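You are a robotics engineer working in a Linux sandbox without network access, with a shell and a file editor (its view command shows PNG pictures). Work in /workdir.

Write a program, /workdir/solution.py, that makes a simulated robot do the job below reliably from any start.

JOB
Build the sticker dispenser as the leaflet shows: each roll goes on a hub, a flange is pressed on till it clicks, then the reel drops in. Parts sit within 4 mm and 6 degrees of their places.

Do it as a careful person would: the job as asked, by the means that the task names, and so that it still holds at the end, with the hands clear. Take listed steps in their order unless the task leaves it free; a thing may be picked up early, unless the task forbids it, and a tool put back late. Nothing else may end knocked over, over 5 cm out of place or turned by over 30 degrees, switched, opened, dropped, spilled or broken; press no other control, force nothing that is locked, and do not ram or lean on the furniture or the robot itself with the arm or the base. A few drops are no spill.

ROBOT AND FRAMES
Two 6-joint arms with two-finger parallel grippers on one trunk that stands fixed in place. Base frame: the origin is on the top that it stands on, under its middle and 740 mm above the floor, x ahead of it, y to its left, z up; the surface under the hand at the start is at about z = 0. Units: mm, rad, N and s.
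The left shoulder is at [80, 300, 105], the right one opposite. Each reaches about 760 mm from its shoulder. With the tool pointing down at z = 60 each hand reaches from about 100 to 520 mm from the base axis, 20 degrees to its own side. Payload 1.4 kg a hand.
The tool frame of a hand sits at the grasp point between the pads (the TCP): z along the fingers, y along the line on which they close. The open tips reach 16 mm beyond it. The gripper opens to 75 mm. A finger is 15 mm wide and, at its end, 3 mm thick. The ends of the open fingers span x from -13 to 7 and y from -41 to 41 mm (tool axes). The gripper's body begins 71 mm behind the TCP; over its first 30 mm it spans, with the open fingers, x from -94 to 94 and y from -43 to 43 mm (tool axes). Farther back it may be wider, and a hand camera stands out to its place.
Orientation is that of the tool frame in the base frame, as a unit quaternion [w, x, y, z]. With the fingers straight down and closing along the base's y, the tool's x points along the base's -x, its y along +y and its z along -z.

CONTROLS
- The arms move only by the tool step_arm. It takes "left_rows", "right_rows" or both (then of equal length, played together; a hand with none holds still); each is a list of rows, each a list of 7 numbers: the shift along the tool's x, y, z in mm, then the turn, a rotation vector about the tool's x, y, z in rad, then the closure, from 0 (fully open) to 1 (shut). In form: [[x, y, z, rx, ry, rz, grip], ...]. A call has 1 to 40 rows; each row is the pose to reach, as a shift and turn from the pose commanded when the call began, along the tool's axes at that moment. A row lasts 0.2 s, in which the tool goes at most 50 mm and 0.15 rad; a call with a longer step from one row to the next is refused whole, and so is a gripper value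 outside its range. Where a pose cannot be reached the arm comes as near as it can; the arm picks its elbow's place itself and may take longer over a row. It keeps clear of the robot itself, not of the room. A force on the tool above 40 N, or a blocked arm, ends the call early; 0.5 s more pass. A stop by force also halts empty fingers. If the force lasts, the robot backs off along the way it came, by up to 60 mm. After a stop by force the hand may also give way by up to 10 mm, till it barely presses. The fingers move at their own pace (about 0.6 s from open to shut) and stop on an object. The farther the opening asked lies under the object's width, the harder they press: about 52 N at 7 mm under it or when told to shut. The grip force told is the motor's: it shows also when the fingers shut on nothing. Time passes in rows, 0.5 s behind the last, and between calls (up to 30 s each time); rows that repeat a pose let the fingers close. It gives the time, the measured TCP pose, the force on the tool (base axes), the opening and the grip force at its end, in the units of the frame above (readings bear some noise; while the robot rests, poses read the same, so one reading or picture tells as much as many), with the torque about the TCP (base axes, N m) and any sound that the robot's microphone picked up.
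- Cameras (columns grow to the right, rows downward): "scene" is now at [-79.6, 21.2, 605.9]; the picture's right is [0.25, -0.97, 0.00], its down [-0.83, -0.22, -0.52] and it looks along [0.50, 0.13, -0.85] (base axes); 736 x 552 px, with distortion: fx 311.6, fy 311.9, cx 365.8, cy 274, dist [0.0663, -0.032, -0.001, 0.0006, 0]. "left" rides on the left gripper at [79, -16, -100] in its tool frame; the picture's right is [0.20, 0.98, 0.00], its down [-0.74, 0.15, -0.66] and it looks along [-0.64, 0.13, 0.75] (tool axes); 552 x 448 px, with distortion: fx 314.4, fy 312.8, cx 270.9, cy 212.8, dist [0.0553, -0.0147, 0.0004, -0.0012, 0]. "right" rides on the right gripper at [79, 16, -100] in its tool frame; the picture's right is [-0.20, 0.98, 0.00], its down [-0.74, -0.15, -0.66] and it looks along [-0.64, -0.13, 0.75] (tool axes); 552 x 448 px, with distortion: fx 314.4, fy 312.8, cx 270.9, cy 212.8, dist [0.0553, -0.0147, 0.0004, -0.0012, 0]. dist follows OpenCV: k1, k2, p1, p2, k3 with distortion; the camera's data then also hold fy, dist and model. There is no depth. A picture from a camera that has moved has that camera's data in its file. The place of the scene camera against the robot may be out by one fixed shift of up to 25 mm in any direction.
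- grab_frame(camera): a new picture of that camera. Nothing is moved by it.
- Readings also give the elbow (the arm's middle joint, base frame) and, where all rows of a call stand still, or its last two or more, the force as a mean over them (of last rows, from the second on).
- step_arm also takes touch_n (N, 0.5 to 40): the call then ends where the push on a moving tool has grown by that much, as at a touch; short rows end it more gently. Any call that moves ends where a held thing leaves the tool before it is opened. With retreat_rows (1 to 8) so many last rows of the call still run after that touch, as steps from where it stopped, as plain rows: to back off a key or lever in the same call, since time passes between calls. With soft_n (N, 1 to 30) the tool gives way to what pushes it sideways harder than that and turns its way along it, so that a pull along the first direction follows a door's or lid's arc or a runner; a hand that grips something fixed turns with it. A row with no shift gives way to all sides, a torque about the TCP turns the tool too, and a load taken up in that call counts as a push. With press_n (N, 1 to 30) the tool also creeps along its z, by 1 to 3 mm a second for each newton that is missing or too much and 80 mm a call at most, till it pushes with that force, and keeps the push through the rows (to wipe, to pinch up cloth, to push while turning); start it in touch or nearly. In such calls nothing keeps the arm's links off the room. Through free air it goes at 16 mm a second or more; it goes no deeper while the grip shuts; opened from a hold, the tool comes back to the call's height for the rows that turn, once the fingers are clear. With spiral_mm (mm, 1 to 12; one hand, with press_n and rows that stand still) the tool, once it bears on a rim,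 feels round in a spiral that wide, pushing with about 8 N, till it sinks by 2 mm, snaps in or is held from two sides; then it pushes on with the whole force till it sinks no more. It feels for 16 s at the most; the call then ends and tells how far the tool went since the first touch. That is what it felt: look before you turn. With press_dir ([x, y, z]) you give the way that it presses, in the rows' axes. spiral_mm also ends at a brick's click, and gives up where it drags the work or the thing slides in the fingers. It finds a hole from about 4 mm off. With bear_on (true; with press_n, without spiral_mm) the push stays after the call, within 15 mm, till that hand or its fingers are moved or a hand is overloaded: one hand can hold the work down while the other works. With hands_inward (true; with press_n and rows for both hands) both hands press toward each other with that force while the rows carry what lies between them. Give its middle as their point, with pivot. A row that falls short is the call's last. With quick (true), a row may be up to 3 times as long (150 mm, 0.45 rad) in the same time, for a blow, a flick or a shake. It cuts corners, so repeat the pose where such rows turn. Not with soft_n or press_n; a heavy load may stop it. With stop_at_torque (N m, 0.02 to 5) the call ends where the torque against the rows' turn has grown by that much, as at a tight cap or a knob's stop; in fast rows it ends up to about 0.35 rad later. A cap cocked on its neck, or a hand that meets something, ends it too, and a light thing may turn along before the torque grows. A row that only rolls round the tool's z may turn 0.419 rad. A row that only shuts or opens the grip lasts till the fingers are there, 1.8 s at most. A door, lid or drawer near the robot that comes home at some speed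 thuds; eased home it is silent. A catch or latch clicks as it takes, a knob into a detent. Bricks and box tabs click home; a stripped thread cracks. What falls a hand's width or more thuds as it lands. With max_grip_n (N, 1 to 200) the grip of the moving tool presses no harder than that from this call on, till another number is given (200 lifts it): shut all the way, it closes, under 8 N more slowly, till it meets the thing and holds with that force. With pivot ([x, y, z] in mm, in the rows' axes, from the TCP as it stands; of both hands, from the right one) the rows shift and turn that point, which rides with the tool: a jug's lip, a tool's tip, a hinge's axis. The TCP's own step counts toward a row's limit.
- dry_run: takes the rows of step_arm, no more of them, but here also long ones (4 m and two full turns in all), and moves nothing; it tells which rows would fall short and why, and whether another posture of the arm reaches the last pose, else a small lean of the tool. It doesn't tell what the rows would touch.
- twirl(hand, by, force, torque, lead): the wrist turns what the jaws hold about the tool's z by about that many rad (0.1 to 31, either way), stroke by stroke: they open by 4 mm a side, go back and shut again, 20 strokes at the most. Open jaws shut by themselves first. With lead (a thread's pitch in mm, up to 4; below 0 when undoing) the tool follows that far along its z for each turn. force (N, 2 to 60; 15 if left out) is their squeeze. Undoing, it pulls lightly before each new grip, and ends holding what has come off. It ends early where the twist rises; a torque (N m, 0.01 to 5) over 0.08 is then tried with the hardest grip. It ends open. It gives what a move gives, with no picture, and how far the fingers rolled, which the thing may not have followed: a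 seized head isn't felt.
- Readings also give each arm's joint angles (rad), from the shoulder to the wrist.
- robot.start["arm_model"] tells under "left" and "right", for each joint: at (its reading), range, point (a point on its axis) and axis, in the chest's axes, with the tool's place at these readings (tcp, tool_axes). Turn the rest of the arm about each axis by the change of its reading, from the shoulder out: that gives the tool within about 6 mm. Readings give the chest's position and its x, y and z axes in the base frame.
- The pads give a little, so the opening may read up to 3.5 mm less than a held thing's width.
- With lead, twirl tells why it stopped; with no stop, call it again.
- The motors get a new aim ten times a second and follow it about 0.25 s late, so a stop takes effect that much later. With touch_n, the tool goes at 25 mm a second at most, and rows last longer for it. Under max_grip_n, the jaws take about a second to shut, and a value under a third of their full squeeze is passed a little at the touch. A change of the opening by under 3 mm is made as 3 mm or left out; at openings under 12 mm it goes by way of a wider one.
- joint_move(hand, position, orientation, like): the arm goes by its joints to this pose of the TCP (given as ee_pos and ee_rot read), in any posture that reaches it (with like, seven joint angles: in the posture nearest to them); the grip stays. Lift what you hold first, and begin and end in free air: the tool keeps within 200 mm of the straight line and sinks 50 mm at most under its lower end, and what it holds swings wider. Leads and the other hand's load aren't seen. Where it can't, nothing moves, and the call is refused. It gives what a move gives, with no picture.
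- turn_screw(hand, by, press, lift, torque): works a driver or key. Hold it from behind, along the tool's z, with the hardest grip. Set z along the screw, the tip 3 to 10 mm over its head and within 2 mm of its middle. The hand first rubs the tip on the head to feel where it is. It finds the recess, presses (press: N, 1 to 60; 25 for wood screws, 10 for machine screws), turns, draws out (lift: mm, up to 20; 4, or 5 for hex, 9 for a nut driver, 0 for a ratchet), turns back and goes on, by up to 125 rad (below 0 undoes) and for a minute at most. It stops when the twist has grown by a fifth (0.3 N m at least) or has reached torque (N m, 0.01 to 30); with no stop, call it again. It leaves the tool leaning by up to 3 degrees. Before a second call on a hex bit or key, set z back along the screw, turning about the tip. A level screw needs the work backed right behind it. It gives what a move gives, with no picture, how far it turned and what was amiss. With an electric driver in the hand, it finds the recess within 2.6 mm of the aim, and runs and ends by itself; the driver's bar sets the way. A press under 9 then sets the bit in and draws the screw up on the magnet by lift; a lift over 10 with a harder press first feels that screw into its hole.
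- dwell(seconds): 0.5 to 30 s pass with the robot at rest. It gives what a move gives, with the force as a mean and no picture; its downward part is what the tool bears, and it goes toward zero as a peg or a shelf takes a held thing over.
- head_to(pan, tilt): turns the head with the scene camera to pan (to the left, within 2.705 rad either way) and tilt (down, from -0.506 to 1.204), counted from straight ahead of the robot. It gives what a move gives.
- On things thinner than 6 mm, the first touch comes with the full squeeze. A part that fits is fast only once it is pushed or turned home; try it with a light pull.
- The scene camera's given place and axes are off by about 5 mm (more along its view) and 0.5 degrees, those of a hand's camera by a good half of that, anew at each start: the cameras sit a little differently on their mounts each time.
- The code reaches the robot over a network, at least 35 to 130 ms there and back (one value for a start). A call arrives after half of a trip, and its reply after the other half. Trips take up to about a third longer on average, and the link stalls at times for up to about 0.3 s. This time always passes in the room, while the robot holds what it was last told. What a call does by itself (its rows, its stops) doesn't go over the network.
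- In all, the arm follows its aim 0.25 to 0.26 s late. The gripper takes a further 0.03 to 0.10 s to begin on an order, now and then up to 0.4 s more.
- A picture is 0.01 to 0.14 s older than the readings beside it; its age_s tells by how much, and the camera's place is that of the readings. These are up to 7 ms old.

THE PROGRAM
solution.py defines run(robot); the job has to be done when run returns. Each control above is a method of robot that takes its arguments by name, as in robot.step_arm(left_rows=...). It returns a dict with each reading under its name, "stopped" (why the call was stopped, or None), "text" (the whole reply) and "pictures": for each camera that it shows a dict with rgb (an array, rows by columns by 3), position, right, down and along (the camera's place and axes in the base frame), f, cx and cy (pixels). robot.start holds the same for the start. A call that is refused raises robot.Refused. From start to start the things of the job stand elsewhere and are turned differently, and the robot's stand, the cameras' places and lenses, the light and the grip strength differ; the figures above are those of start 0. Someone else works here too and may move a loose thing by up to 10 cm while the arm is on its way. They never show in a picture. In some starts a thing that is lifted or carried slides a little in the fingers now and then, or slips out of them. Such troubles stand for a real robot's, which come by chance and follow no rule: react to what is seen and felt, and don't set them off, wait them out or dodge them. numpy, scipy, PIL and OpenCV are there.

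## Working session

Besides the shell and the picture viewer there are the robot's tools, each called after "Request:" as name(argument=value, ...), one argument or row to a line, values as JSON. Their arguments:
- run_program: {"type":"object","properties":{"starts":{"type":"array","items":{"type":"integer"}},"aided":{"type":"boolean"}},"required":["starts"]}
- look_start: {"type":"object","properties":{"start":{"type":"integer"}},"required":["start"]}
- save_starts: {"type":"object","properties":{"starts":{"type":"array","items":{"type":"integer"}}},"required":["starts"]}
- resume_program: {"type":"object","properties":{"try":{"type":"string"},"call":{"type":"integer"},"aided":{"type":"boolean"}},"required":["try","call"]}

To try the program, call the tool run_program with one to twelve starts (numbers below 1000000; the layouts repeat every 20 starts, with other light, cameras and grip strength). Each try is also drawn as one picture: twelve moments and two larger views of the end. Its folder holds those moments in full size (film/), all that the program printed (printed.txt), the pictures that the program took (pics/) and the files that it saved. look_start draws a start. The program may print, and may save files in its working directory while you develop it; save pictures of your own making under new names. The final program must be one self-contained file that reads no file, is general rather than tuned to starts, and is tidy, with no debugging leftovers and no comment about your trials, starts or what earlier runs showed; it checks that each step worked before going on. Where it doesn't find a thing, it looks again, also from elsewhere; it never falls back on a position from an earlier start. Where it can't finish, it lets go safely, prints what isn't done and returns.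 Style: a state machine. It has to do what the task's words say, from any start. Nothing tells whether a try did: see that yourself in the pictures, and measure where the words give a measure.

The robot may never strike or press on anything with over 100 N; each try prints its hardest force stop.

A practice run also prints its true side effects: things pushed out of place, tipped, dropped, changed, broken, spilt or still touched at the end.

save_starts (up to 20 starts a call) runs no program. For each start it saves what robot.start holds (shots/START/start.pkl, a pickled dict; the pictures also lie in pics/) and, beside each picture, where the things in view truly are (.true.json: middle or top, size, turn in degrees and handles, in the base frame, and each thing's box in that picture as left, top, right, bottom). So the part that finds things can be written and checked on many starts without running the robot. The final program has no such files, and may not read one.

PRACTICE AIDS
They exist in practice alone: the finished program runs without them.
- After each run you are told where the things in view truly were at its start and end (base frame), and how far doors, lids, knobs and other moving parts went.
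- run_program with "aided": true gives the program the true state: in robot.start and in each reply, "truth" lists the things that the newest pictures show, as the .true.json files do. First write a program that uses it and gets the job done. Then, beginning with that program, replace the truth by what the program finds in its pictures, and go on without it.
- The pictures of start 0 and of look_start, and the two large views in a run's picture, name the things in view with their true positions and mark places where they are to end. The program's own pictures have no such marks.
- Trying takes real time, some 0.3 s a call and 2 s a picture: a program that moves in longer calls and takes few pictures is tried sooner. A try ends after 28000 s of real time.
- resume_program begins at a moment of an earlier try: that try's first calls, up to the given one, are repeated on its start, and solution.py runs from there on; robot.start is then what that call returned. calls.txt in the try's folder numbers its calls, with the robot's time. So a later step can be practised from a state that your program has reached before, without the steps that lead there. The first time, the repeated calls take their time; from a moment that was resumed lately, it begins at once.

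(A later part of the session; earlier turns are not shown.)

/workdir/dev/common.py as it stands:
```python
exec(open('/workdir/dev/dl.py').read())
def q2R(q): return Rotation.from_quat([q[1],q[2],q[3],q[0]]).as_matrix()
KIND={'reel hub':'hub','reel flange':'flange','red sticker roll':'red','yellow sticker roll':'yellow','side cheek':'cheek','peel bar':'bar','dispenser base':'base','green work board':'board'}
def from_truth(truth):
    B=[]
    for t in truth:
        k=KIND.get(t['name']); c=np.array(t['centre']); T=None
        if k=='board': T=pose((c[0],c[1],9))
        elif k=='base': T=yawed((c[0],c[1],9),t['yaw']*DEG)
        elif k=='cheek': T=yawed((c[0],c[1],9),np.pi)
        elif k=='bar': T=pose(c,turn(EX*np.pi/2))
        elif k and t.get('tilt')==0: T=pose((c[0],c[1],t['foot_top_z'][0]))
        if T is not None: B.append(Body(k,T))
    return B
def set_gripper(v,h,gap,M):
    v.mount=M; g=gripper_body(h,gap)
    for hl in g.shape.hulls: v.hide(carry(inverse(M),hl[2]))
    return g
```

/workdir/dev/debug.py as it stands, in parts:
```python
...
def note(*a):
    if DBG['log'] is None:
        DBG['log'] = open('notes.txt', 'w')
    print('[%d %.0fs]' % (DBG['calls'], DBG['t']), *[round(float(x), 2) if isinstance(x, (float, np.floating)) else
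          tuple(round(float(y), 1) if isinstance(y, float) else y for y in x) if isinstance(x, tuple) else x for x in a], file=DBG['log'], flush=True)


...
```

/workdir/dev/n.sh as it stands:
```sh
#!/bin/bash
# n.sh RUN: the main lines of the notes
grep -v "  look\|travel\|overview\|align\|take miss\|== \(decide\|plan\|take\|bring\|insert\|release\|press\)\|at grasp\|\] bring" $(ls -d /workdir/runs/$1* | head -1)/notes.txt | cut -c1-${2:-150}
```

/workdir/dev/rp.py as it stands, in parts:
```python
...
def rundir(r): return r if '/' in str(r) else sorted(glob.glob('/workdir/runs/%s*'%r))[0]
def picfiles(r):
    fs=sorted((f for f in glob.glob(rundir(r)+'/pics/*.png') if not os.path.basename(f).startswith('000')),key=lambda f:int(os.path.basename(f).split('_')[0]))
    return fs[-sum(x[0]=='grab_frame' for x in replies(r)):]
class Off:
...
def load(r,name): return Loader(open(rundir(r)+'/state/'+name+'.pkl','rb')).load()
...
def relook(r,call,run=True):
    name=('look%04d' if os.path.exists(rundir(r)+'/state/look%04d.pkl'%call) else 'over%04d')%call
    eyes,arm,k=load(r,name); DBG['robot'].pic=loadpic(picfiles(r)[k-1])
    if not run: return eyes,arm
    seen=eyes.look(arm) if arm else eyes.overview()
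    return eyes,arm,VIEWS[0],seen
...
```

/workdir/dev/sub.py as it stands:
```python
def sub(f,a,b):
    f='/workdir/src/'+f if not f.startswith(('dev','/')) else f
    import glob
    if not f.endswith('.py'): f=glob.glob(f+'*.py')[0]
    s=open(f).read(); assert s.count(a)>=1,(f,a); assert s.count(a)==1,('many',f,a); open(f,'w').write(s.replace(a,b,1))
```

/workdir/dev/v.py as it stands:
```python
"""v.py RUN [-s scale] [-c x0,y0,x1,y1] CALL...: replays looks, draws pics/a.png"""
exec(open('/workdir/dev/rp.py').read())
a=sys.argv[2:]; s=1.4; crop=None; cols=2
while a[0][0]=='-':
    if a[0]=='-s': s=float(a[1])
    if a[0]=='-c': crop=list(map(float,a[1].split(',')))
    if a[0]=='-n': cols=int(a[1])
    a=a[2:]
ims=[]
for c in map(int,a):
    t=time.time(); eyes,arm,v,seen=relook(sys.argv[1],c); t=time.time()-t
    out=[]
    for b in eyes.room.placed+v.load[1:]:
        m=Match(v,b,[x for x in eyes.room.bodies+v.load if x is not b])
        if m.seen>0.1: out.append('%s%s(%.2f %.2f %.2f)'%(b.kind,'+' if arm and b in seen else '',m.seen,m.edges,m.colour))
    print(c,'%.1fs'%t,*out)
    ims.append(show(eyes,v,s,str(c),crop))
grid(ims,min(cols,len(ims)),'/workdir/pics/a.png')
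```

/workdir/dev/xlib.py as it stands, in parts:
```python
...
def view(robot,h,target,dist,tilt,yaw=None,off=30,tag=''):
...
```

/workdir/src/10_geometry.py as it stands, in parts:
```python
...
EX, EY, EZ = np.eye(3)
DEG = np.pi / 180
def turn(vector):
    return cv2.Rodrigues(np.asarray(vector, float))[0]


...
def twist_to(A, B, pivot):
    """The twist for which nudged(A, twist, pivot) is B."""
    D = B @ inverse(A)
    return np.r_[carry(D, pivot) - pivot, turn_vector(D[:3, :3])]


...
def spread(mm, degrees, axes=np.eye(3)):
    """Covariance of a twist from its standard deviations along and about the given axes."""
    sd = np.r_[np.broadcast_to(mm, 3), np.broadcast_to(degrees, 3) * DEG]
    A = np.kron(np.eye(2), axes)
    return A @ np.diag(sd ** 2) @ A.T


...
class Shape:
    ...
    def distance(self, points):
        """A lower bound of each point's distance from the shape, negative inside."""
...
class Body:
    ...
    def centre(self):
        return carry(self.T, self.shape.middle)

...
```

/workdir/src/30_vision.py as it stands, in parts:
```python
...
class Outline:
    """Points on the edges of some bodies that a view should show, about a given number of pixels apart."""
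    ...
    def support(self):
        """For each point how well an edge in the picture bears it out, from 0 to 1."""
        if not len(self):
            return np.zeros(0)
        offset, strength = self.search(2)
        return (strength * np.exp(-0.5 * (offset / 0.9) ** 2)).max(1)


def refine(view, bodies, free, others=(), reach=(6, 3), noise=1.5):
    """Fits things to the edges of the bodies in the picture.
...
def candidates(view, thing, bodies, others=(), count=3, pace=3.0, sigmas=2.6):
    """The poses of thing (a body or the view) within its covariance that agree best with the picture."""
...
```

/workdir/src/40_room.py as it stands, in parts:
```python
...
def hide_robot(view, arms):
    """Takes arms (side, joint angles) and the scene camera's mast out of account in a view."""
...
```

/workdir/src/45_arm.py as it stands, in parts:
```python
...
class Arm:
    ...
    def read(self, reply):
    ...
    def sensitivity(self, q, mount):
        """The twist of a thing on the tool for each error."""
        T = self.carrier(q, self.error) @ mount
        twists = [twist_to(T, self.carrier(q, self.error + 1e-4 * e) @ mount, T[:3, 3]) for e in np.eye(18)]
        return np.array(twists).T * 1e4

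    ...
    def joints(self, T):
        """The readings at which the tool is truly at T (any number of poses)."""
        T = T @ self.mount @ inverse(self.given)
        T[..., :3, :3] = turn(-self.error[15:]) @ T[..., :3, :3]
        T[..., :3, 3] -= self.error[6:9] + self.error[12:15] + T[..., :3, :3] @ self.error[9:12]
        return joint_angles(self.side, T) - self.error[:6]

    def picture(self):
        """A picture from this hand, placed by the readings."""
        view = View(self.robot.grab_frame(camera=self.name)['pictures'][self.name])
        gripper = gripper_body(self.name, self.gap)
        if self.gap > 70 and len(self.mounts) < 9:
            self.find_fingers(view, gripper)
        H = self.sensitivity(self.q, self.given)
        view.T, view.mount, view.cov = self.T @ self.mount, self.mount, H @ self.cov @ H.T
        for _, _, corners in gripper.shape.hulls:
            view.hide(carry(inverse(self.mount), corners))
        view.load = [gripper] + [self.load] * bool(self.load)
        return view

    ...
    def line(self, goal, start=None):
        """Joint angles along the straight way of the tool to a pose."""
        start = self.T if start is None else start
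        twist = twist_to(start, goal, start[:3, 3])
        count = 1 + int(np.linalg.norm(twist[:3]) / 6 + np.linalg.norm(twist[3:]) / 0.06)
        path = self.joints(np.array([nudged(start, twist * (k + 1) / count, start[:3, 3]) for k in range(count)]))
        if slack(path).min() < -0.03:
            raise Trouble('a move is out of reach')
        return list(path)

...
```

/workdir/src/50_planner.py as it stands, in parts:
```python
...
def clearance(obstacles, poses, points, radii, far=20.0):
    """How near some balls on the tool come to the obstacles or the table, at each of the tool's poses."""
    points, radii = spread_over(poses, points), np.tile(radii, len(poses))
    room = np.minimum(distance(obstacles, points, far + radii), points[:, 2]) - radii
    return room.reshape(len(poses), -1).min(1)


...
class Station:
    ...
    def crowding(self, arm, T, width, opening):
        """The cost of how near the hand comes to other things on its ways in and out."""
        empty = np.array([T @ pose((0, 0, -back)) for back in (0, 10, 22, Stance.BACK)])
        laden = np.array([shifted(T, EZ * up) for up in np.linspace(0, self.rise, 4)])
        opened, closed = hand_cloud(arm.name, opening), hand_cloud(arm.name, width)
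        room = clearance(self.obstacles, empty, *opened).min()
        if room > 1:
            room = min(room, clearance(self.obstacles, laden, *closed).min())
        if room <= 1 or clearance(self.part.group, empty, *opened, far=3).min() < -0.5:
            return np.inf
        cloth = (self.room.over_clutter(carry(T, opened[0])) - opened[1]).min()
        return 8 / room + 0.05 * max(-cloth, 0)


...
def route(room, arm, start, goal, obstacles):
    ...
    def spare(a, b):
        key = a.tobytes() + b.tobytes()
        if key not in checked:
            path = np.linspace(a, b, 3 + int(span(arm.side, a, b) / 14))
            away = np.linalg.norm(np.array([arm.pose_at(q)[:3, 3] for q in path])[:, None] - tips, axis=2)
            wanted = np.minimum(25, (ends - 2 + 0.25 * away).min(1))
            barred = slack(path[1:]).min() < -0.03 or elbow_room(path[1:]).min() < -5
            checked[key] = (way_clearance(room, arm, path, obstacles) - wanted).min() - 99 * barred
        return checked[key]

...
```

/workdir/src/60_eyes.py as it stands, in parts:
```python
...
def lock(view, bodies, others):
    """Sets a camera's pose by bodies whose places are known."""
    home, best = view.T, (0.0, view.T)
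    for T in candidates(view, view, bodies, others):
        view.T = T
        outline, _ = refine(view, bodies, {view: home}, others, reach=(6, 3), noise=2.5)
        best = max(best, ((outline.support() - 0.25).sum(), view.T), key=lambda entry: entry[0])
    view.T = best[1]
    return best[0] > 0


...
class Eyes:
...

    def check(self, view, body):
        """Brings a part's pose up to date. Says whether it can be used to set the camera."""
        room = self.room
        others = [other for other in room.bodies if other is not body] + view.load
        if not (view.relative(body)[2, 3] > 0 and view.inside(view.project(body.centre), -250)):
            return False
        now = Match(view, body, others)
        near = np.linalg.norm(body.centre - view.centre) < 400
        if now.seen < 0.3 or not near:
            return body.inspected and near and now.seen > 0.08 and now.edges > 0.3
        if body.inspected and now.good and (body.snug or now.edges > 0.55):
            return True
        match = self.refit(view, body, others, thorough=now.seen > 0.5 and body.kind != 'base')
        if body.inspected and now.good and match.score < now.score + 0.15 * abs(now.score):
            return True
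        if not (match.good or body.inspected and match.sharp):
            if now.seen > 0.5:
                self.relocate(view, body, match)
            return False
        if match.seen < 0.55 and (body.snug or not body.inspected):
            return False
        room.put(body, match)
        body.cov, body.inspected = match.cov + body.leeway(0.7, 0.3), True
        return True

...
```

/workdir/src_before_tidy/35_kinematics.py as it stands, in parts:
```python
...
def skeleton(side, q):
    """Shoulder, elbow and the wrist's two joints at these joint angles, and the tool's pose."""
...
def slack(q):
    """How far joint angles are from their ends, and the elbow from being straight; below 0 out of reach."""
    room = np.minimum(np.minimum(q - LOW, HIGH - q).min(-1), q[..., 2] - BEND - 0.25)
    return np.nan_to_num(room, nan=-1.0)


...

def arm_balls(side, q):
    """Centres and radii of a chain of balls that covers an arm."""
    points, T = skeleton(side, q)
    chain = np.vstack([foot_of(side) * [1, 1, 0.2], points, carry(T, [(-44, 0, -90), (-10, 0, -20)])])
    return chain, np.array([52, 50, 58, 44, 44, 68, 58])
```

View /workdir/pics/a.png

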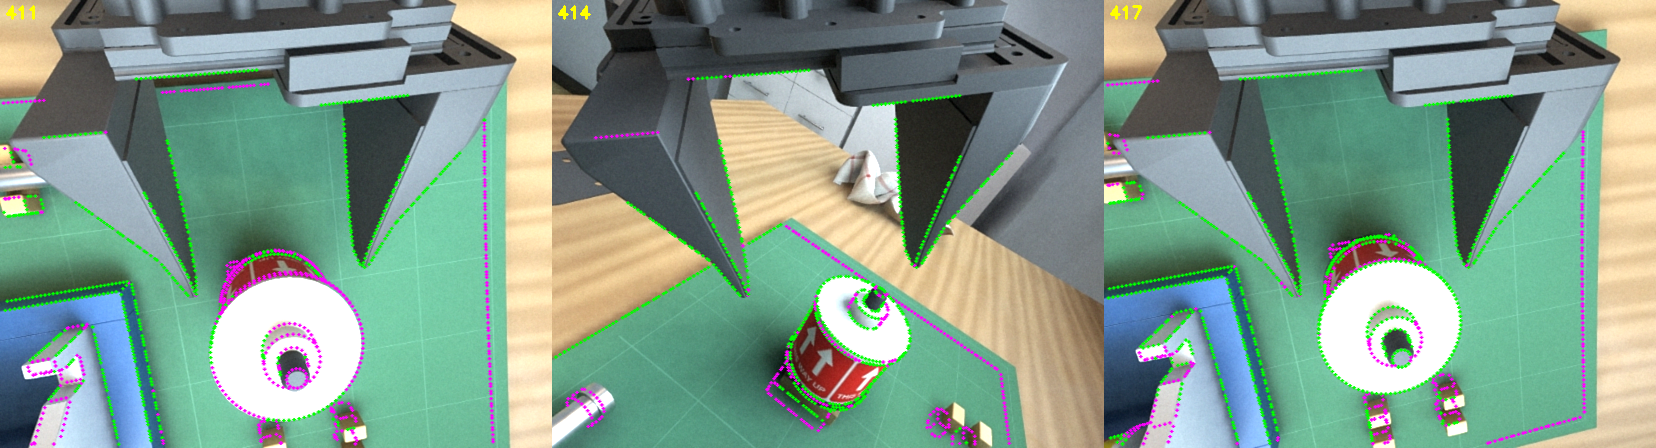

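```bash
cd /workdir && sed -n 1,59p src/45_arm.py; grep -n "^def \|^class " src/30_vision.py; sed -n '/^def refine/,/^class Match/p' src/30_vision.py
```

```text
# ---------------------------------------------------------------- the arms

class Trouble(Exception):
    """A step did not work. The state machine looks at the room again and goes on from there."""


class Arm:
    """One arm: its readings, what the pictures have taught about its errors, and its moves.

    error holds six joint offsets, a shift of the whole arm, a shift of the camera on the tool,
    and a twist that stands for play and flex and fades as the arm moves on. mishaps counts against
    grasps that have gone wrong, blind_spots against camera places that did not show a part as expected.
    """

    FLEETING = np.r_[0.6, 0.6, 0.6, np.full(3, 0.2 * DEG)] ** 2
    LAG = np.array([0.25, 0.42, 0.45, 0.38, 0.25, 0.25]) * DEG
    STIFFNESS = np.array([80, 90, 90, 15, 12, 12]) * 1e3

    def __init__(self, robot, name):
        self.robot, self.name, self.side = robot, name, SIDE[name]
        self.error, self.cov, self.q, self.heard = np.zeros(18), np.zeros((18, 18)), None, set()
        self.read(robot.start)
        self.aim, self.anchored, self.sag, self.closure = self.q, False, np.zeros(6), 0.0
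        self.load, self.grasp, self.width = None, None, 0.0
        self.mishaps, self.blind_spots = Counter(), []
        self.given = inverse(skeleton(self.side, self.q)[1]) @ View(robot.start['pictures'][name]).T
        self.mount, self.mounts = self.given, []
        # The joints' offsets turn the hand by degrees, but in the middle of its range shift it little.
        usual = joint_angles(self.side, tilted((390, 300 * self.side, 90), 0, 0))
        mix = np.eye(18)
        mix[6:9, :6] = -self.sensitivity(usual, np.eye(4))[:3, :6]
        sizes = np.r_[np.array([1, 1, 1.2, 2.6, 2.2, 2.8]) * DEG, 10, 10, 5, 3.5, 2, 4, np.sqrt(self.FLEETING)]
        self.cov = mix @ np.diag(sizes ** 2) @ mix.T

    def read(self, reply):
        q = np.array(reply[self.name + '_joint angles'])[[0, 1, 3, 4, 5, 6]]
        if self.q is not None and abs(q - self.q).max() > 0.002:
            keep = np.r_[np.ones(12), np.full(6, 0.9 * np.exp(-abs(q - self.q).max() / 0.2))]
            self.error *= keep
            self.cov = self.cov * np.outer(keep, keep) + np.diag((1 - keep ** 2) * np.r_[np.zeros(12), self.FLEETING])
        self.q, self.gap, self.reply = q, reply[self.name + '_finger_gap'], reply
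        self.force = np.array(reply[self.name + '_force'])  #D
        self.heard.update(sound for sound in ('snap', 'click', 'pop') if sound in reply.get('text', ''))

    @property
    def clicked(self):
        return bool(self.heard & {'snap', 'click'})

    def carrier(self, q, error):
        """The pose that a tool would have on which the camera sat as given."""
        T = skeleton(self.side, q + error[:6])[1] @ pose(error[9:12])
        return nudged(T, error[12:] + np.r_[error[6:9], 0, 0, 0], T[:3, 3])

    def sensitivity(self, q, mount):
        """The twist of a thing on the tool for each error."""
        T = self.carrier(q, self.error) @ mount
        twists = [twist_to(T, self.carrier(q, self.error + 1e-4 * e) @ mount, T[:3, 3]) for e in np.eye(18)]
        return np.array(twists).T * 1e4

9:class View:
138:class Outline:
217:def refine(view, bodies, free, others=(), reach=(6, 3), noise=1.5):
246:def candidates(view, thing, bodies, others=(), count=3, pace=3.0, sigmas=2.6):
287:def hole_contrast(view, flange):
296:class Match:
343:def fit(view, body, others, starts=None, reach=(6, 3)):
def refine(view, bodies, free, others=(), reach=(6, 3), noise=1.5):
    """Fits things to the edges of the bodies in the picture.

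    free maps the things that may move (bodies, the view) to where they were expected; their
    covariances say how far they may go from there. Returns the outline and the covariances left.
    """
    prior = block_diag(*[np.linalg.inv(thing.cov) for thing in free])
    gone = np.concatenate([twist_to(home, thing.T, thing.centre) for thing, home in free.items()])
    normal = prior
    for far in reach:
        outline = Outline(view, bodies, others)
        for _ in range(2 if len(outline) else 0):
            J = np.hstack([np.einsum('ni,nij->nj', outline.across, outline.motion(thing)) for thing in free])
            offset, strength = outline.search(far)
            step = np.zeros(len(prior))
            for width in np.geomspace(far * 0.6, max(0.7, far * 0.2), 5):
                vote = strength ** 2 * np.exp(-0.5 * ((offset - (J @ step)[:, None]) / width) ** 2)
                best = np.arange(len(J)), vote.argmax(1)
                weight = vote[best] / (vote.sum(1) + 0.15) / (noise * max(1, width)) ** 2
                normal = prior + (J.T * weight) @ J
                step = np.linalg.solve(normal, J.T @ (weight * offset[best]) - prior @ gone)
            gone += step
            for thing, twist in zip(free, step.reshape(-1, 6)):
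                thing.move(nudged(thing.T, twist, thing.centre))
            outline.place()
    left = np.linalg.inv(normal)
    return outline, {thing: left[6 * k:6 * k + 6, 6 * k:6 * k + 6] for k, thing in enumerate(free)}


def candidates(view, thing, bodies, others=(), count=3, pace=3.0, sigmas=2.6):
    """The poses of thing (a body or the view) within its covariance that agree best with the picture."""
    outline = Outline(view, bodies, others, spacing=5.0)
    if len(outline) < 8:
        return [thing.T]
    root = np.linalg.cholesky(thing.cov)
    moves = outline.motion(thing) @ root
    power, ways = np.linalg.eigh(np.einsum('nij,nik->jk', moves, moves) / len(outline))
    extent = np.sqrt(np.maximum(power, 1e-9)) * sigmas
    while np.prod(2 * (extent / pace + 0.4).astype(int) + 1) > 60000:
        pace *= 1.15
    if extent.max() < pace:
        return [thing.T]
    grid = np.array(np.meshgrid(*[np.arange(-int(e / pace + 0.4), int(e / pace + 0.4) + 1) * pace / e * sigmas
                                  for e in extent])).reshape(6, -1).T
    grid = grid[(grid ** 2).sum(1) < (1.25 * sigmas) ** 2].astype(np.float32)
    some = np.unique(np.linspace(0, len(outline) - 1, 260).astype(int))
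    moves = (moves @ ways)[some].astype(np.float32)
    direction = np.round(np.arctan2(*outline.across.T[::-1]) / (np.pi / 8)).astype(int) % 8
    pixels, colour = outline.flanks(1 + pace / 2)
    both = np.r_[some, some + len(outline)]
    layers = np.concatenate([view.edge_maps, 0.3 * view.colour_maps - 0.12])
    if not bodies[0].held:
        layers = layers * (view.hidden == 0)
    layers = np.array([cv2.GaussianBlur(np.pad(m, 1), (0, 0), pace / 4) for m in layers])
    layers[:, [0, -1]] = layers[:, :, [0, -1]] = 0
    layer = np.r_[direction[some], 8 + colour[both]] * layers[0].size
    start = (np.vstack([outline.at[some], pixels[both]]) + 1.5).astype(np.float32)
    score = -0.002 * len(some) * (grid ** 2).sum(1)
    for k in range(0, len(grid), 2000):
        x, y = (np.clip(start[:, i] + np.tile(grid[k:k + 2000] @ moves[:, i].T, 3), 0, view.size[i] + 1)
                .astype(np.int32) for i in (0, 1))
        score[k:k + 2000] += layers.ravel()[layer + y * layers.shape[2] + x].sum(1)
    found = []
    while len(found) < count and np.isfinite(score.max()):
        best = grid[score.argmax()]
        found.append(nudged(thing.T, root @ ways @ best, thing.centre))
        score[np.linalg.norm((grid - best) * extent / sigmas, axis=1) < 1.9 * pace] = -np.inf
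    return found


def hole_contrast(view, flange):
    """How much darker a flange's hole is than the face around it; this tells which way up it lies."""
    T, a = view.relative(flange), np.arange(12) * np.pi / 6
    z = flange.shape.hi[2] if T[:3, 2] @ T[:3, 3] < 0 else 0
    rings = view.pixels(carry(T, [np.c_[r * np.cos(a), r * np.sin(a), z + 0 * a] for r in (3.2, 7.8)]))
    inner, outer = view.sample(view.image, rings).mean((1, 2)) + 1
    return max(1 - inner / outer, -0.1)


class Match:
```

```bash
cd /workdir && cat > dev/z9.py <<'E'
exec(open('/workdir/dev/rp.py').read())
def test(run,c):
    eyes,arm=relook(run,c,run=False); room=eyes.room; view=arm.picture()
    hide_robot(view, [(o.side, o.q) for o in eyes.arms if o is not arm])
    home,cov=view.T,view.cov
    bodies=[room.board] + [b for b in room.placed if b.inspected or b.kind == 'base']
    out=[]
    for k in (0,1):
        view.T=home; view.cov=cov+k*spread(4,1.0)
        lock(view,bodies,room.bodies+view.load)
        o=Outline(view,bodies,room.bodies+view.load); s=o.support(); d=twist_to(home,view.T,home[:3,3])
        out.append((len(o),s.mean(),(s-0.25).sum(),d[:3],d[3:]/DEG))
    return np.sqrt(np.diag(cov))*[1,1,1,57,57,57],out
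if __name__=='__main__':
  for c in (411,414,417):
    s,out=test('052_start300008',c); print(c,s)
    for o in out: print('   ',*[round(x,2) if np.isscalar(x) else x for x in o])
E
python3 dev/z9.py; grep -E "look [0-9]+ r" runs/052_start300008/notes.txt | cut -c1-110 | tail -42 | awk 'NR%3==0'
```

```text
411 [0.9 0.8 0.7 0.2 0.2 0.2]
    836 0.26 8.0 [-0.7 -0.2 -2.1] [0.2 0.  0.3]
    835 0.69 367.39 [  0.6   4.2 -11.7] [-1.9 -0.3 -0.1]
414 [0.8 0.7 0.8 0.2 0.2 0.2]
    245 0.26 1.62 [ 0.9  0.6 -0.3] [ 0.1 -0.5 -0.1]
    248 0.71 113.46 [-0.5  3.3 -6. ] [-1.2 -0.1  0.3]
417 [0.9 0.8 0.7 0.2 0.2 0.2]
    924 0.32 67.27 [ 5.1 -0.5  0. ] [ 0.6  0.7 -0.7]
    913 0.38 122.08 [ 6.3 -0.4 -0.1] [ 0.7  1.  -1.1]
[89 181s]   look 31 r [-0.2  0.2  0.6] [ 0.2 -0.2 -0.2] bBh
[109 218s]   look 37 r [ 1.1 -0.3  0.2] [ 0.3 -0.4 -0.6] bByh
[119 234s]   look 41 r [ 1.  -0.1  0.9] [-0.1 -0.1  0. ] hy yellow[ 4.7 -2.5  0.1]
[124 238s]   look 44 r [-0.3 -0.5 -0.3] [-0.1  0.1  0. ] hy
[132 248s]   look 48 r [ 0.5 -0.5  0.9] [ 0.2 -0.3 -0.4] yfh
[141 260s]   look 51 r [-0.8 -0.6 -0.4] [-0.1 -0.   0. ] hb
[151 272s]   look 54 r [-0.6  1.   0.1] [ 0.  -0.1  0.2] byh hub*[-0.3  0.6 -0. ]
[162 284s]   look 58 r [0.1 0.4 0.3] [ 0.3 -0.1  0.2] y yellow[ 0.4 -0.1  0.9]
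[167 289s]   look 61 r [-0.1  0.  -0. ] [-0. -0. -0.] ybh
[178 307s]   look 65 r [ 0.2 -1.4 -0.2] [-0.7  0.1  0. ] bfh
[189 323s]   look 68 r [-0.2  0.1  0. ] [-0.  -0.  -0.1] fbh
[199 330s]   look 71 r [-0.4  0.5  0.1] [0.  0.  0.1] fbh
[256 448s]   look 90 r [-0.7  0.3 -0.4] [0.  0.1 0.1] hr hub[0.3 0.2 7.9] red*[-2.7 30.4 -5.5]
[417 707s]   look 147 r [ 2.1  0.1 -3.6] [-0.1  0.1 -0.3] bh hub[-2.   0.6 -2.1]
```

```bash
cd /workdir && grep -n "lock(" src/*.py | grep -v block; cat > dev/z10.py <<'E'
exec(open('/workdir/dev/rp.py').read())
import functools
replies=functools.lru_cache(None)(replies); picfiles=functools.lru_cache(None)(picfiles)
def test(run,c):
    eyes,arm=relook(run,c,run=False); room=eyes.room; view=arm.picture()
    hide_robot(view, [(o.side, o.q) for o in eyes.arms if o is not arm])
    home=view.T; H=arm.sensitivity(arm.q,arm.given)
    bodies=[room.board] + [b for b in room.placed if b.inspected or b.kind == 'base']
    out=[]
    for k in (0,1):
        view.T=home; view.cov=H@(arm.cov+k*np.diag(np.r_[np.full(6,0.8*DEG),np.full(3,2.),np.zeros(9)]**2))@H.T
        t=time.time(); lock(view,bodies,room.bodies+view.load); t=time.time()-t
        o=Outline(view,bodies,room.bodies+view.load); s=o.support(); d=twist_to(home,view.T,home[:3,3])
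        if len(o)<30: return None
        out.append((len(o),s.mean(),(s-0.25).sum(),d[:3],d[3:]/DEG,t))
        if s.mean()>0.5 and k==0: return None
    return arm,out
for run in sys.argv[1:]:
  fs=sorted(glob.glob(rundir(run)+'/state/look*.pkl')); n=0
  for f in fs:
    c=int(f[-8:-4]); r=test(run,c)
    if r:
        n+=1; arm,(a,b)=r
        if b[2]>a[2]+12: print(run[4:],c,arm.name[0],a[0],'%.2f %.2f %d %d'%(a[1],b[1],a[2],b[2]),b[3],b[4],arm.q,'%.1fs'%b[5],flush=True)
  print(run,len(fs),'looks',n,'poor',flush=True)
E
(timeout 560 python3 dev/z10.py 052_start300008 052_start300001 052_start300002 052_start300004 052_start300011 > /tmp/a.txt &  timeout 560 python3 dev/z10.py 052_start300003 052_start300005 052_start300006 052_start300010 > /tmp/b.txt; wait); cat /tmp/a.txt /tmp/b.txt | cut -c1-150
```

```text
src/60_eyes.py:3:def lock(view, bodies, others):
src/60_eyes.py:34:            lock(view, [room.board] + [body for body in room.placed if body.inspected], room.bodies)
src/60_eyes.py:74:        lock(view, [room.board] + [body for body in room.placed if body.inspected or body.kind == 'base'],
start300008 248 r 833 0.08 0.56 -145 246 [-0.   2.9 -7.4] [-1.3  0.3  0.3] [ 1.1  0.8  1.1  0.8  1.6 -1.5] 0.5s
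start300008 256 r 749 0.12 0.47 -100 164 [ 0.4  3.1 -7. ] [-1.3  0.2  0.4] [ 1.1  0.8  0.9  1.   1.6 -1.5] 0.4s
start300008 411 r 836 0.26 0.69 7 367 [  0.6   4.2 -11.8] [-1.9 -0.2 -0.1] [ 1.4  1.1  0.7  1.1  2.4 -1.7] 0.3s
start300008 414 r 245 0.26 0.70 1 112 [-0.5  3.2 -6.2] [-1.2 -0.   0.3] [ 1.2  0.7  0.9  1.   1.6 -1. ] 0.3s
start300008 417 r 924 0.32 0.44 67 178 [  1.8   3.2 -10.3] [-1.7 -0.1  0. ] [ 1.4  1.1  0.7  1.1  2.5 -1.7] 0.4s
052_start300008 116 looks 6 poor
052_start300001 154 looks 0 poor
052_start300002 131 looks 0 poor
052_start300004 72 looks 0 poor
052_start300011 58 looks 0 poor
052_start300003 157 looks 0 poor
start300005 165 r 95 0.33 0.86 7 62 [ 0.  -0.5 -4. ] [-1.1 -0.1  0.2] [1.1 0.5 1.1 0.5 1.6 0.1] 0.1s
start300005 167 r 393 0.30 0.72 21 191 [ 1.7  0.1 -4.8] [-0.8 -0.4  0.5] [1.1 0.6 1.2 0.5 1.6 0.1] 0.2s
start300005 200 l 270 0.28 0.71 6 133 [-1.5 -0.5 -5.2] [ 1.3 -0.2 -0.4] [ 1.3  0.3  1.5  0.8  1.6 -1.2] 0.3s
start300005 203 l 512 0.30 0.45 26 96 [-0.6  1.7 -5.4] [ 1.3 -0.6 -0.2] [ 1.2  0.6  1.3  0.7  1.5 -0.1] 0.3s
start300005 211 l 322 0.15 0.54 -31 90 [-1.9  1.1 -6.9] [ 1.4 -0.6 -0.1] [ 1.2  0.7  1.1  0.8  1.5 -0.1] 0.3s
start300005 296 r 559 0.49 0.58 134 183 [-0.3  4.3  0.5] [ 0.1  0.  -0.4] [-0.4 -0.4  2.6  0.8  0.6 -1.2] 0.4s
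start300005 297 r 558 0.48 0.56 127 170 [-0.4  3.8 -0.1] [-0.   0.1 -0.2] [-0.4 -0.4  2.6  0.8  0.6 -1.2] 0.4s
start300005 299 r 571 0.45 0.57 113 177 [-0.5  4.2  1.4] [-0.1  0.1 -0.1] [-0.4 -0.4  2.6  0.8  0.6 -1.2] 0.5s
start300005 302 r 697 0.37 0.57 86 221 [ 1.1  5.7 -0.1] [ 0.3 -0.4  0.3] [-0.6 -0.3  2.5  1.1  0.6 -1.6] 0.3s
start300005 305 r 635 0.47 0.51 142 155 [-1.8 -9.9 -2.2] [ 0.1 -0.7 -0.6] [ 0.5  0.1  1.9  1.3  1.8 -0.1] 0.4s
start300005 400 r 420 0.42 0.77 72 216 [-2.   0.2 -0.8] [-0.3  0.1  0.3] [ 1.2  0.6  1.4  0.3  1.5 -0. ] 0.5s
052_start300005 154 looks 11 poor
start300006 111 r 296 0.41 0.64 46 122 [-0.4  1.9  1.9] [ 0.4 -0.8  0.4] [0.4 0.2 2.2 1.2 0.6 0.9] 0.3s
start300006 113 r 544 0.09 0.64 -84 213 [-2.1  2.1  5. ] [ 0.9 -1.8  0.1] [0.4 0.2 2.2 1.2 0.6 0.9] 0.3s
052_start300006 109 looks 3 poor
052_start300010 133 looks 1 poor
```

```bash
cd /workdir && python3 - <<'E'
exec(open('/workdir/dev/sub.py').read())
sub('60','''    """Sets a camera's pose by bodies whose places are known."""
    home, best = view.T, (0.0, view.T)
    for T in candidates(view, view, bodies, others):
        view.T = T
        outline, _ = refine(view, bodies, {view: home}, others, reach=(6, 3), noise=2.5)
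        best = max(best, ((outline.support() - 0.25).sum(), view.T), key=lambda entry: entry[0])
    view.T = best[1]
    return best[0] > 0
''','''    """Sets a camera's pose by bodies whose places are known. Returns how well each point of their outline agrees."""
    home, best = view.T, (np.zeros(1), view.T)
    for T in candidates(view, view, bodies, others):
        view.T = T
        outline, _ = refine(view, bodies, {view: home}, others, reach=(6, 3), noise=2.5)
        best = max(best, (outline.support() - 0.25, view.T), key=lambda entry: entry[0].sum())
    agreement, view.T = best
    return agreement
''')
sub('60','''        lock(view, [room.board] + [body for body in room.placed if body.inspected or body.kind == 'base'],
             room.bodies + view.load)
''','''        self.place_camera(arm, view)
''')
sub('60','''    def check(self, view, body):
''','''    def place_camera(self, arm, view):
        """Sets a hand's camera by the known things. If they agree poorly, the arm may be further off than thought."""
        room, expected = self.room, view.T
        known = [room.board] + [body for body in room.placed if body.inspected or body.kind == 'base']
        first = lock(view, known, room.bodies + view.load)
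        if first.mean() < 0.25:
            kept = arm.cov, view.cov, view.T
            arm.cov = arm.cov + np.diag(arm.DOUBT)
            view.cov, view.T = arm.camera_cov(), expected
            second = lock(view, known, room.bodies + view.load)
            note('doubt', first.sum(), second.sum(), second.mean())  #D
            if second.sum() < first.sum() + 30 or second.mean() < 0.15:
                arm.cov, view.cov, view.T = kept

    def check(self, view, body):
''')
sub('45','''        H = self.sensitivity(self.q, self.given)
        view.T, view.mount, view.cov = self.T @ self.mount, self.mount, H @ self.cov @ H.T
''','''        view.T, view.mount, view.cov = self.T @ self.mount, self.mount, self.camera_cov()
''')
sub('45','''    def picture(self):
''','''    def camera_cov(self):
        H = self.sensitivity(self.q, self.given)
        return H @ self.cov @ H.T

    def picture(self):
''')
sub('45','''    LAG = np''','''    DOUBT = np.r_[np.full(6, 0.8 * DEG), 2, 2, 2, np.zeros(9)] ** 2
    LAG = np''')
sub('45',"        if slack(path).min() < -0.03:","        if slack(path).min() < min(slack(self.q), 0) - 0.03:")
sub('50',"barred = slack(path[1:]).min() < -0.03 or","barred = slack(path[1:]).min() < min(slack(start), 0) - 0.03 or")
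E
python3 dev/v.py 052_start300008 -s 0.8 -n 3 248 411 414 | cut -c1-150;  dev/n.sh 052_start300006 130 | sed -n '8,75p'
```

```text
doubt 0.0 247.01 0.31
248 1.1s base(0.15 0.27 0.72) hub+(0.71 0.61 0.86) red+(1.00 0.61 0.77)
doubt 9.59 368.52 0.44
411 0.9s base+(0.13 0.82 0.94) hub+(1.00 0.62 0.92)
doubt 2.5 113.65 0.46
414 1.1s bar(0.12 0.14 0.87) hub+(1.00 0.65 0.89)
[40 86s] left cheek True True [0.4 0.4] [174.2   0.4] true [-87.    0.   45.5] err [ 0.2 -0.4 -0.1]
[41 86s] PLAN cheek 2 | cheek [ 456.2 -170.4   48.5] right lean 12 cost 12.52 to [171.1 -59.8   0. ] board
[49 102s] gap 9.5 10 54.2
[52 110s] DROP cheek 2 cheek [302.8 -68.2  81. ]
[54 112s] TROUBLE the load has slipped in the fingers
[54 112s] == recover (110/180)
[62 129s] PLAN cheek 2 | cheek [ 301.5 -117.8   22.7] right lean 90 cost 29.6 to [210.6 -59.8   4.9] board
[69 144s] gap 20.4 21 54.1
[70 146s] DROP cheek 2 cheek [290.2 -79.8  44.5]
[72 148s] TROUBLE the load has slipped in the fingers
[72 148s] == recover (142/228)
[82 171s] PLAN cheek 2 | cheek [ 299.7 -118.8   22.6] right lean 90 cost 30.17 to [210.6 -59.8   4.9] board
[87 185s] gap 20.6 21 54.3
[96 198s] entered 0 0.11 of 0.0 [1.6 2.3 2.9] spot [-0.4  0.1  0. ] off [ 0.3 -0.   0. ]
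[99 202s] == verify (198/313)
[99 202s] left cheek True False [287.9 119.7] [225.9 119.7] true [  90.  -220.    -4.5] err [-1.5  0.5 -0.7]
[100 202s] PLAN cheek 2 | cheek [170.6 -60.4   5.2] right lean 62 cost 26.26 to [171.1 -59.8   0. ] board
[107 213s] gap 20.6 21 54.0
[110 222s] REPLY step_arm None the right forearm leant on something, up to 11 N
[112 225s] REPLY step_arm None the right forearm leant on something, up to 26 N
[114 230s] REPLY step_arm None the right forearm leant on something, up to 26 N
[114 230s] TROUBLE the right hand does not get to its place
[114 230s] == recover (243/365)
[115 234s] REPLY dwell None the right forearm leant on something, up to 23 N
[116 240s] REPLY step_arm None the right forearm leant on something, up to 23 N
[123 246s] REPLY step_arm None the right forearm leant on something, up to 10 N
[124 246s] entered 0 3.39 of 0.0 [-5.9  1.   5.6] spot [ 0.4 -0.2  0. ] off [-1.1 -0.8  0. ]
[125 247s] REPLY step_arm None the right forearm leant on something, up to 9 N
[125 247s] press 3 None 1.01 [-3.2 -0.2  3.7] [1.9 2.9 2.4] [ 1.   0.4 -0.6]
[126 248s] REPLY step_arm None the right forearm leant on something, up to 8 N
[127 250s] REPLY step_arm None the right forearm leant on something, up to 7 N
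[129 252s] == verify (288/414)
[129 252s] left cheek True False [284.8 134.7] [221.5 134.7] true [  92.  -221.    30.5] err [-0.2 -0.  -1.3]
[130 252s] PLAN cheek 2 | cheek [169.7 -61.6  40.7] left lean -24 cost 5.23 to [390.7 -57.3  15.1] base
[138 272s] gap 9.5 10 54.2
[141 279s] DROP cheek 2 cheek [313.8 -55.1  75.7]
[143 282s] TROUBLE the load has slipped in the fingers
[143 282s] == recover (318/448)
[151 303s] PLAN cheek 2 | cheek [282.1 -86.2  29. ] right lean 90 cost 27.61 to [210.6 -59.8   4.9] board
[159 318s] gap 0.0 8.4 41.1
[159 318s] TROUBLE the part was not gripped
[159 318s] == recover cheek? (347/497)
[164 334s] == search cheek? (373/528)
[183 378s] == search cheek? (423/617)
[194 403s] == nudge (448/654)
[194 403s] NUDGE right cheek [ 179.2 -878.3    4.5] [ 0.3 70.   0.1] 3.96
[195 413s] REPLY step_arm None heard: thud, thud
[199 422s] == search cheek? (463/683)
[263 575s] == search cheek? (575/903)
[310 685s] == search cheek? (659/1031)
[367 826s] END real 765/1184
```

```bash
cd /workdir && cat > dev/z8.py <<'E'
exec(open('/workdir/dev/rp.py').read())
R=replies('052_start300006')
job=load('052_start300006','job_recover0114'); arm=job.arms[1]; room=job.room
for k in list(range(106,117))+[122,123,125,126,127]:
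    n,kw,r=R[k]
    if n!='grab_frame':
        q=np.array(r['right_joint angles'])[[0,1,3,4,5,6]]; P,T=skeleton(-1,q+arm.error[:6])
        print(k+1,n,T[:3,3].round(),T[:3,2].round(1),T[:3,0].round(1),q.round(2).tolist(),P[1:].round().tolist(),r['text'].split('leant')[-1][:25] if 'leant' in r['text'] else '')
print([(b.kind,b.centre.round()) for b in room.placed])
E
python3 dev/z8.py; ls runs/052_start300006/film; sed -n '/^def hand_cloud/,$p' src/25_gripper.py; grep -c leant runs/05[0-9]*/notes.txt runs/04*/notes.txt | grep -v ":0"
```

```text
107 step_arm [ 146. -100.   13.] [ 0.5  0.  -0.9] [-0.9 -0.  -0.5] [1.35, -0.2, 2.45, 0.85, 2.05, 1.42] [[53.0, -330.0, 364.0], [104.0, -109.0, 253.0], [106.0, -100.0, 180.0]] 
108 step_arm [ 145. -101.   37.] [ 0.5 -0.  -0.9] [-0.9 -0.  -0.5] [1.35, -0.24, 2.37, 0.97, 2.04, 1.42] [[51.0, -340.0, 362.0], [104.0, -108.0, 278.0], [106.0, -100.0, 204.0]] 
110 step_arm [175. -92.  95.] [-0.5  0.6 -0.5] [-0.5  0.3  0.8] [0.37, 0.19, 2.24, 1.25, 0.64, 0.92] [[126.0, -274.0, 364.0], [316.0, -200.0, 215.0], [286.0, -212.0, 149.0]]  on something, up to 11 N
112 step_arm [185. -87.  82.] [-0.5  0.7 -0.5] [-0.5  0.3  0.8] [0.37, 0.23, 2.24, 1.16, 0.64, 0.93] [[136.0, -270.0, 362.0], [320.0, -198.0, 206.0], [293.0, -209.0, 138.0]]  on something, up to 26 N
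114 step_arm [192. -88.  78.] [-0.5  0.7 -0.6] [-0.5  0.3  0.8] [0.36, 0.24, 2.23, 1.13, 0.64, 0.92] [[139.0, -270.0, 361.0], [323.0, -201.0, 204.0], [297.0, -211.0, 135.0]]  on something, up to 26 N
115 dwell [194. -87.  76.] [-0.5  0.7 -0.6] [-0.6  0.3  0.8] [0.36, 0.24, 2.23, 1.12, 0.64, 0.92] [[140.0, -270.0, 361.0], [324.0, -201.0, 203.0], [299.0, -211.0, 134.0]]  on something, up to 23 N
116 step_arm [194. -88. 100.] [-0.5  0.7 -0.6] [-0.6  0.3  0.8] [0.36, 0.18, 2.18, 1.22, 0.65, 0.92] [[124.0, -276.0, 364.0], [323.0, -201.0, 229.0], [299.0, -211.0, 160.0]]  on something, up to 23 N
123 step_arm [156. -99.  70.] [-0.6  0.6 -0.5] [-0.3  0.3  0.9] [0.37, 0.32, 2.3, 1.24, 0.64, 0.92] [[158.0, -262.0, 355.0], [317.0, -200.0, 170.0], [275.0, -216.0, 111.0]]  on something, up to 10 N
126 step_arm [ 155. -100.   69.] [-0.6  0.6 -0.5] [-0.3  0.3  0.9] [0.37, 0.33, 2.31, 1.25, 0.64, 0.92] [[159.0, -262.0, 354.0], [317.0, -201.0, 167.0], [274.0, -217.0, 109.0]]  on something, up to 8 N

127 step_arm [ 155. -100.   69.] [-0.6  0.6 -0.5] [-0.3  0.3  0.9] [0.37, 0.33, 2.31, 1.24, 0.64, 0.92] [[159.0, -262.0, 354.0], [317.0, -201.0, 167.0], [274.0, -217.0, 109.0]]  on something, up to 7 N

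128 step_arm [ 178. -122.   87.] [-0.6  0.6 -0.5] [-0.3  0.3  0.9] [0.25, 0.35, 2.2, 1.43, 0.72, 0.79] [[168.0, -273.0, 353.0], [347.0, -227.0, 180.0], [297.0, -240.0, 127.0]] 
[('base', array([391.,  30.,  51.])), ('hub', array([389., 206.,  53.])), ('flange', array([258., 252.,  15.])), ('yellow', array([ 447., -305.,   30.])), ('red', array([446., 347.,  30.])), ('hub', array([ 343., -187.,   53.])), ('bar', array([260.,   9.,  29.])), ('flange', array([ 239., -195.,   15.]))]
00_0s.png
01_78s.png
02_146s.png
03_215s.png
04_345s.png
05_393s.png
06_431s.png
07_556s.png
08_631s.png
09_694s.png
10_741s.png
11_826s.png
def hand_cloud(hand, gap):
    """Points (tool frame) that stand for the hand, and how far each is to stay from things."""
    points = []
    for s, z in product((1, -1), (TIP, 12, 8, 4, 0, -4, -8, -13, -19, -26, -35, -44, -54, -62)):
        back = np.interp(z, (-54, -44, -29.6, TIP), (-91.5, -70, -46.5, -5.7))
        outer = np.interp(z, (-62, -43.5, -11.8, TIP), (21, 21, 7.5, 2.75))
        for x in np.linspace(5.5, back, 3 + int((5.5 - back) / 12)):
            for y in (np.interp(z, (-45, 1.7), (2.8, 0)), outer):
                points.append((x, s * (gap / 2 + y), z, np.interp(z, (-60, -10), (3, 0))))
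    for x, y in product(np.linspace(-86, 2, 8), np.linspace(-42, 42, 7)):
        points.append((x, y, -69, 8))
    for x, y in product((-86, 2), np.linspace(-42, 42, 7)):
        points.append((x, y, -86, 9))
    side = -SIDE[hand]
    points += [(-44, 0, -115, 38), (-44, 0, -145, 38), (-44, 0, -180, 46),
               (85, 16 * side, -108, 29), (55, 10 * side, -125, 22), (20, 5 * side, -125, 22)]
    points = np.array(points, float)
    return points[:, :3], points[:, 3]
runs/052_start300006/notes.txt:9
```

```bash
cd /workdir && python3 - <<'E'
exec(open('/workdir/dev/sub.py').read())
sub('35','''def arm_balls(side, q):''','''def wrist_ends(side, q):
    """The centres of the two ends of the motor that lies across the wrist."""
    points, T = skeleton(side, q)
    return points[3] + np.outer((-35, 35), T[:3, :3] @ turn(EZ * side * q[5]) @ EX)


def arm_balls(side, q):''')
sub('50','''        room = clearance(self.obstacles, empty, *opened).min()
''','''        room = min(clearance(self.obstacles, empty, *opened).min(),
                   distance(self.obstacles, wrist_ends(arm.side, arm.joints(T)), 60).min() - 34)
''')
E
for r in 052_start300004 052_start300011; do dev/n.sh $r 130 | grep -v "== \(verify\|recover\)" | tail -22 | head -14;  ls runs/$r/state | grep -E "look|nudge" | tail -40 | tr '\n' ' '; done
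```

```text
[215 382s] entered 0 17.16 of 24 [-0.2  0.5  0. ] spot [-0.  -0.4  0. ] off [-0.3 -0.2  0. ]
[216 384s] seated -1.23 [ 0.6 -0.7  0.3]
[217 386s] press 7 None -1.98 [ 1.5 -1.   5.2] [0.1 1.3 0.8] [0.2 0.  0.1]
[221 391s] left hub True True [0.6 0.5] true [-47.   18.   64.5] err [0.2 0.4 0. ]
[222 391s] workplaces [35.2 48.3]
[222 391s] PLAN the red roll | red [398.1 538.6  30.1] left lean -12 cost 4.43 to [351.4  52.9  33. ] hub
[229 402s] gap 52.5 54 21.9
[238 416s] entered 0 56.61 of 66.0 [ 3.9 -2.   2. ] spot [-0.3  0.2  0. ] off [-0.4  1.   0. ]
[239 421s] seated 0.32 [-4.5  2.9 -0.2]
[240 422s] press 7 None -0.1 [1.1 0.1 6.1] [0.5 0.7 0.4] [ 0.  -0.4  0. ]
[244 428s] left red True True [1.9 0.2] true [184.  -41.   44.5] err [ 0.6  0.4 -1.2]
[248 433s] == nudge (556/723)
[248 433s] TROUBLE no way is found
[258 461s] == nudge (577/766)
look0122.pkl look0125.pkl look0128.pkl look0136.pkl look0146.pkl look0149.pkl look0157.pkl look0159.pkl look0161.pkl look0163.pkl look0165.pkl look0174.pkl look0177.pkl look0183.pkl look0193.pkl look0196.pkl look0201.pkl look0203.pkl look0205.pkl look0209.pkl look0213.pkl look0215.pkl look0221.pkl look0224.pkl look0226.pkl look0231.pkl look0233.pkl look0235.pkl look0236.pkl look0238.pkl look0244.pkl look0247.pkl look0254.pkl look0257.pkl look0264.pkl look0267.pkl look0274.pkl look0277.pkl look0284.pkl look0287.pkl [175 298s] press 9 None -0.08 [-0.3 -1.3  5.8] [-0.5 -0.4  1. ] [ 0.1 -0.1  0.1]
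[176 299s] press 16 None -1.17 [ 1.2  0.4 12.2] [-0.2 -0.3  1.1] [ 0.2 -0.2 -0. ]
[177 301s] press 21 None -1.19 [ 1.3  0.7 17.3] [-0.2  0.4  0. ] [-0.1  0.4  0.1]
[178 302s] press 25 None -2.19 [-0.3  0.  20.1] [-0.1  0.4  1. ] [ 0.  0. -0.]
[179 303s] REPLY step_arm None heard: snap
[179 303s] press 28 None -3.83 [-0.3  1.5 24.1] [-0.3  1.   1.6] [ 0.1 -0.1 -0. ]
[183 309s] left flange False False true [186.  -40.   73.5] err [ 0.4 -0.1 -0.4]
[184 309s] PLAN the yellow reel | hub [ 331.5 -160.    55. ] left lean 50 cost 9.97 to [389.   28.7  73.7] base
[192 330s] gap 51.8 54 27.0
[195 339s] DROP the yellow reel hub [382.   21.5 172.7]
[197 343s] TROUBLE the load has slipped in the fingers
[205 362s] == nudge (415/554)
[205 362s] TROUBLE no way is found
[216 395s] == nudge (441/590)
look0071.pkl look0073.pkl look0079.pkl look0081.pkl look0084.pkl look0090.pkl look0100.pkl look0103.pkl look0105.pkl look0110.pkl look0120.pkl look0123.pkl look0126.pkl look0128.pkl look0136.pkl look0138.pkl look0140.pkl look0142.pkl look0144.pkl look0150.pkl look0153.pkl look0156.pkl look0164.pkl look0166.pkl look0168.pkl look0171.pkl look0173.pkl look0183.pkl look0187.pkl look0189.pkl look0194.pkl look0204.pkl look0211.pkl look0215.pkl look0222.pkl look0226.pkl look0233.pkl look0237.pkl look0244.pkl look0248.pkl 
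```

```bash
cd /workdir && python3 dev/v.py 052_start300004 -s 1 -n 2 247 257 && cp pics/a.png /tmp/a1.png && python3 dev/v.py 052_start300011 -s 1 -n 2 204 215 && python3 -c "
import cv2,numpy as np
cv2.imwrite('pics/a.png',np.vstack([cv2.imread('/tmp/a1.png'),cv2.imread('pics/a.png')]))"
```

```text
247 1.1s base+(0.62 0.63 0.85) hub+(0.45 0.66 0.80) flange+(1.00 0.74 0.98)
257 0.6s hub+(1.00 0.58 0.81) flange+(0.56 0.69 0.96)
204 1.3s base+(0.31 0.55 0.97) hub+(0.95 0.47 0.81)
215 1.1s base+(0.93 0.70 0.84) red(0.39 0.46 0.83) hub(0.92 0.56 0.82) flange(1.00 0.51 0.94) hub+(0.36 0.58 0.69) bar+(0.75 0.44 0.82)
```

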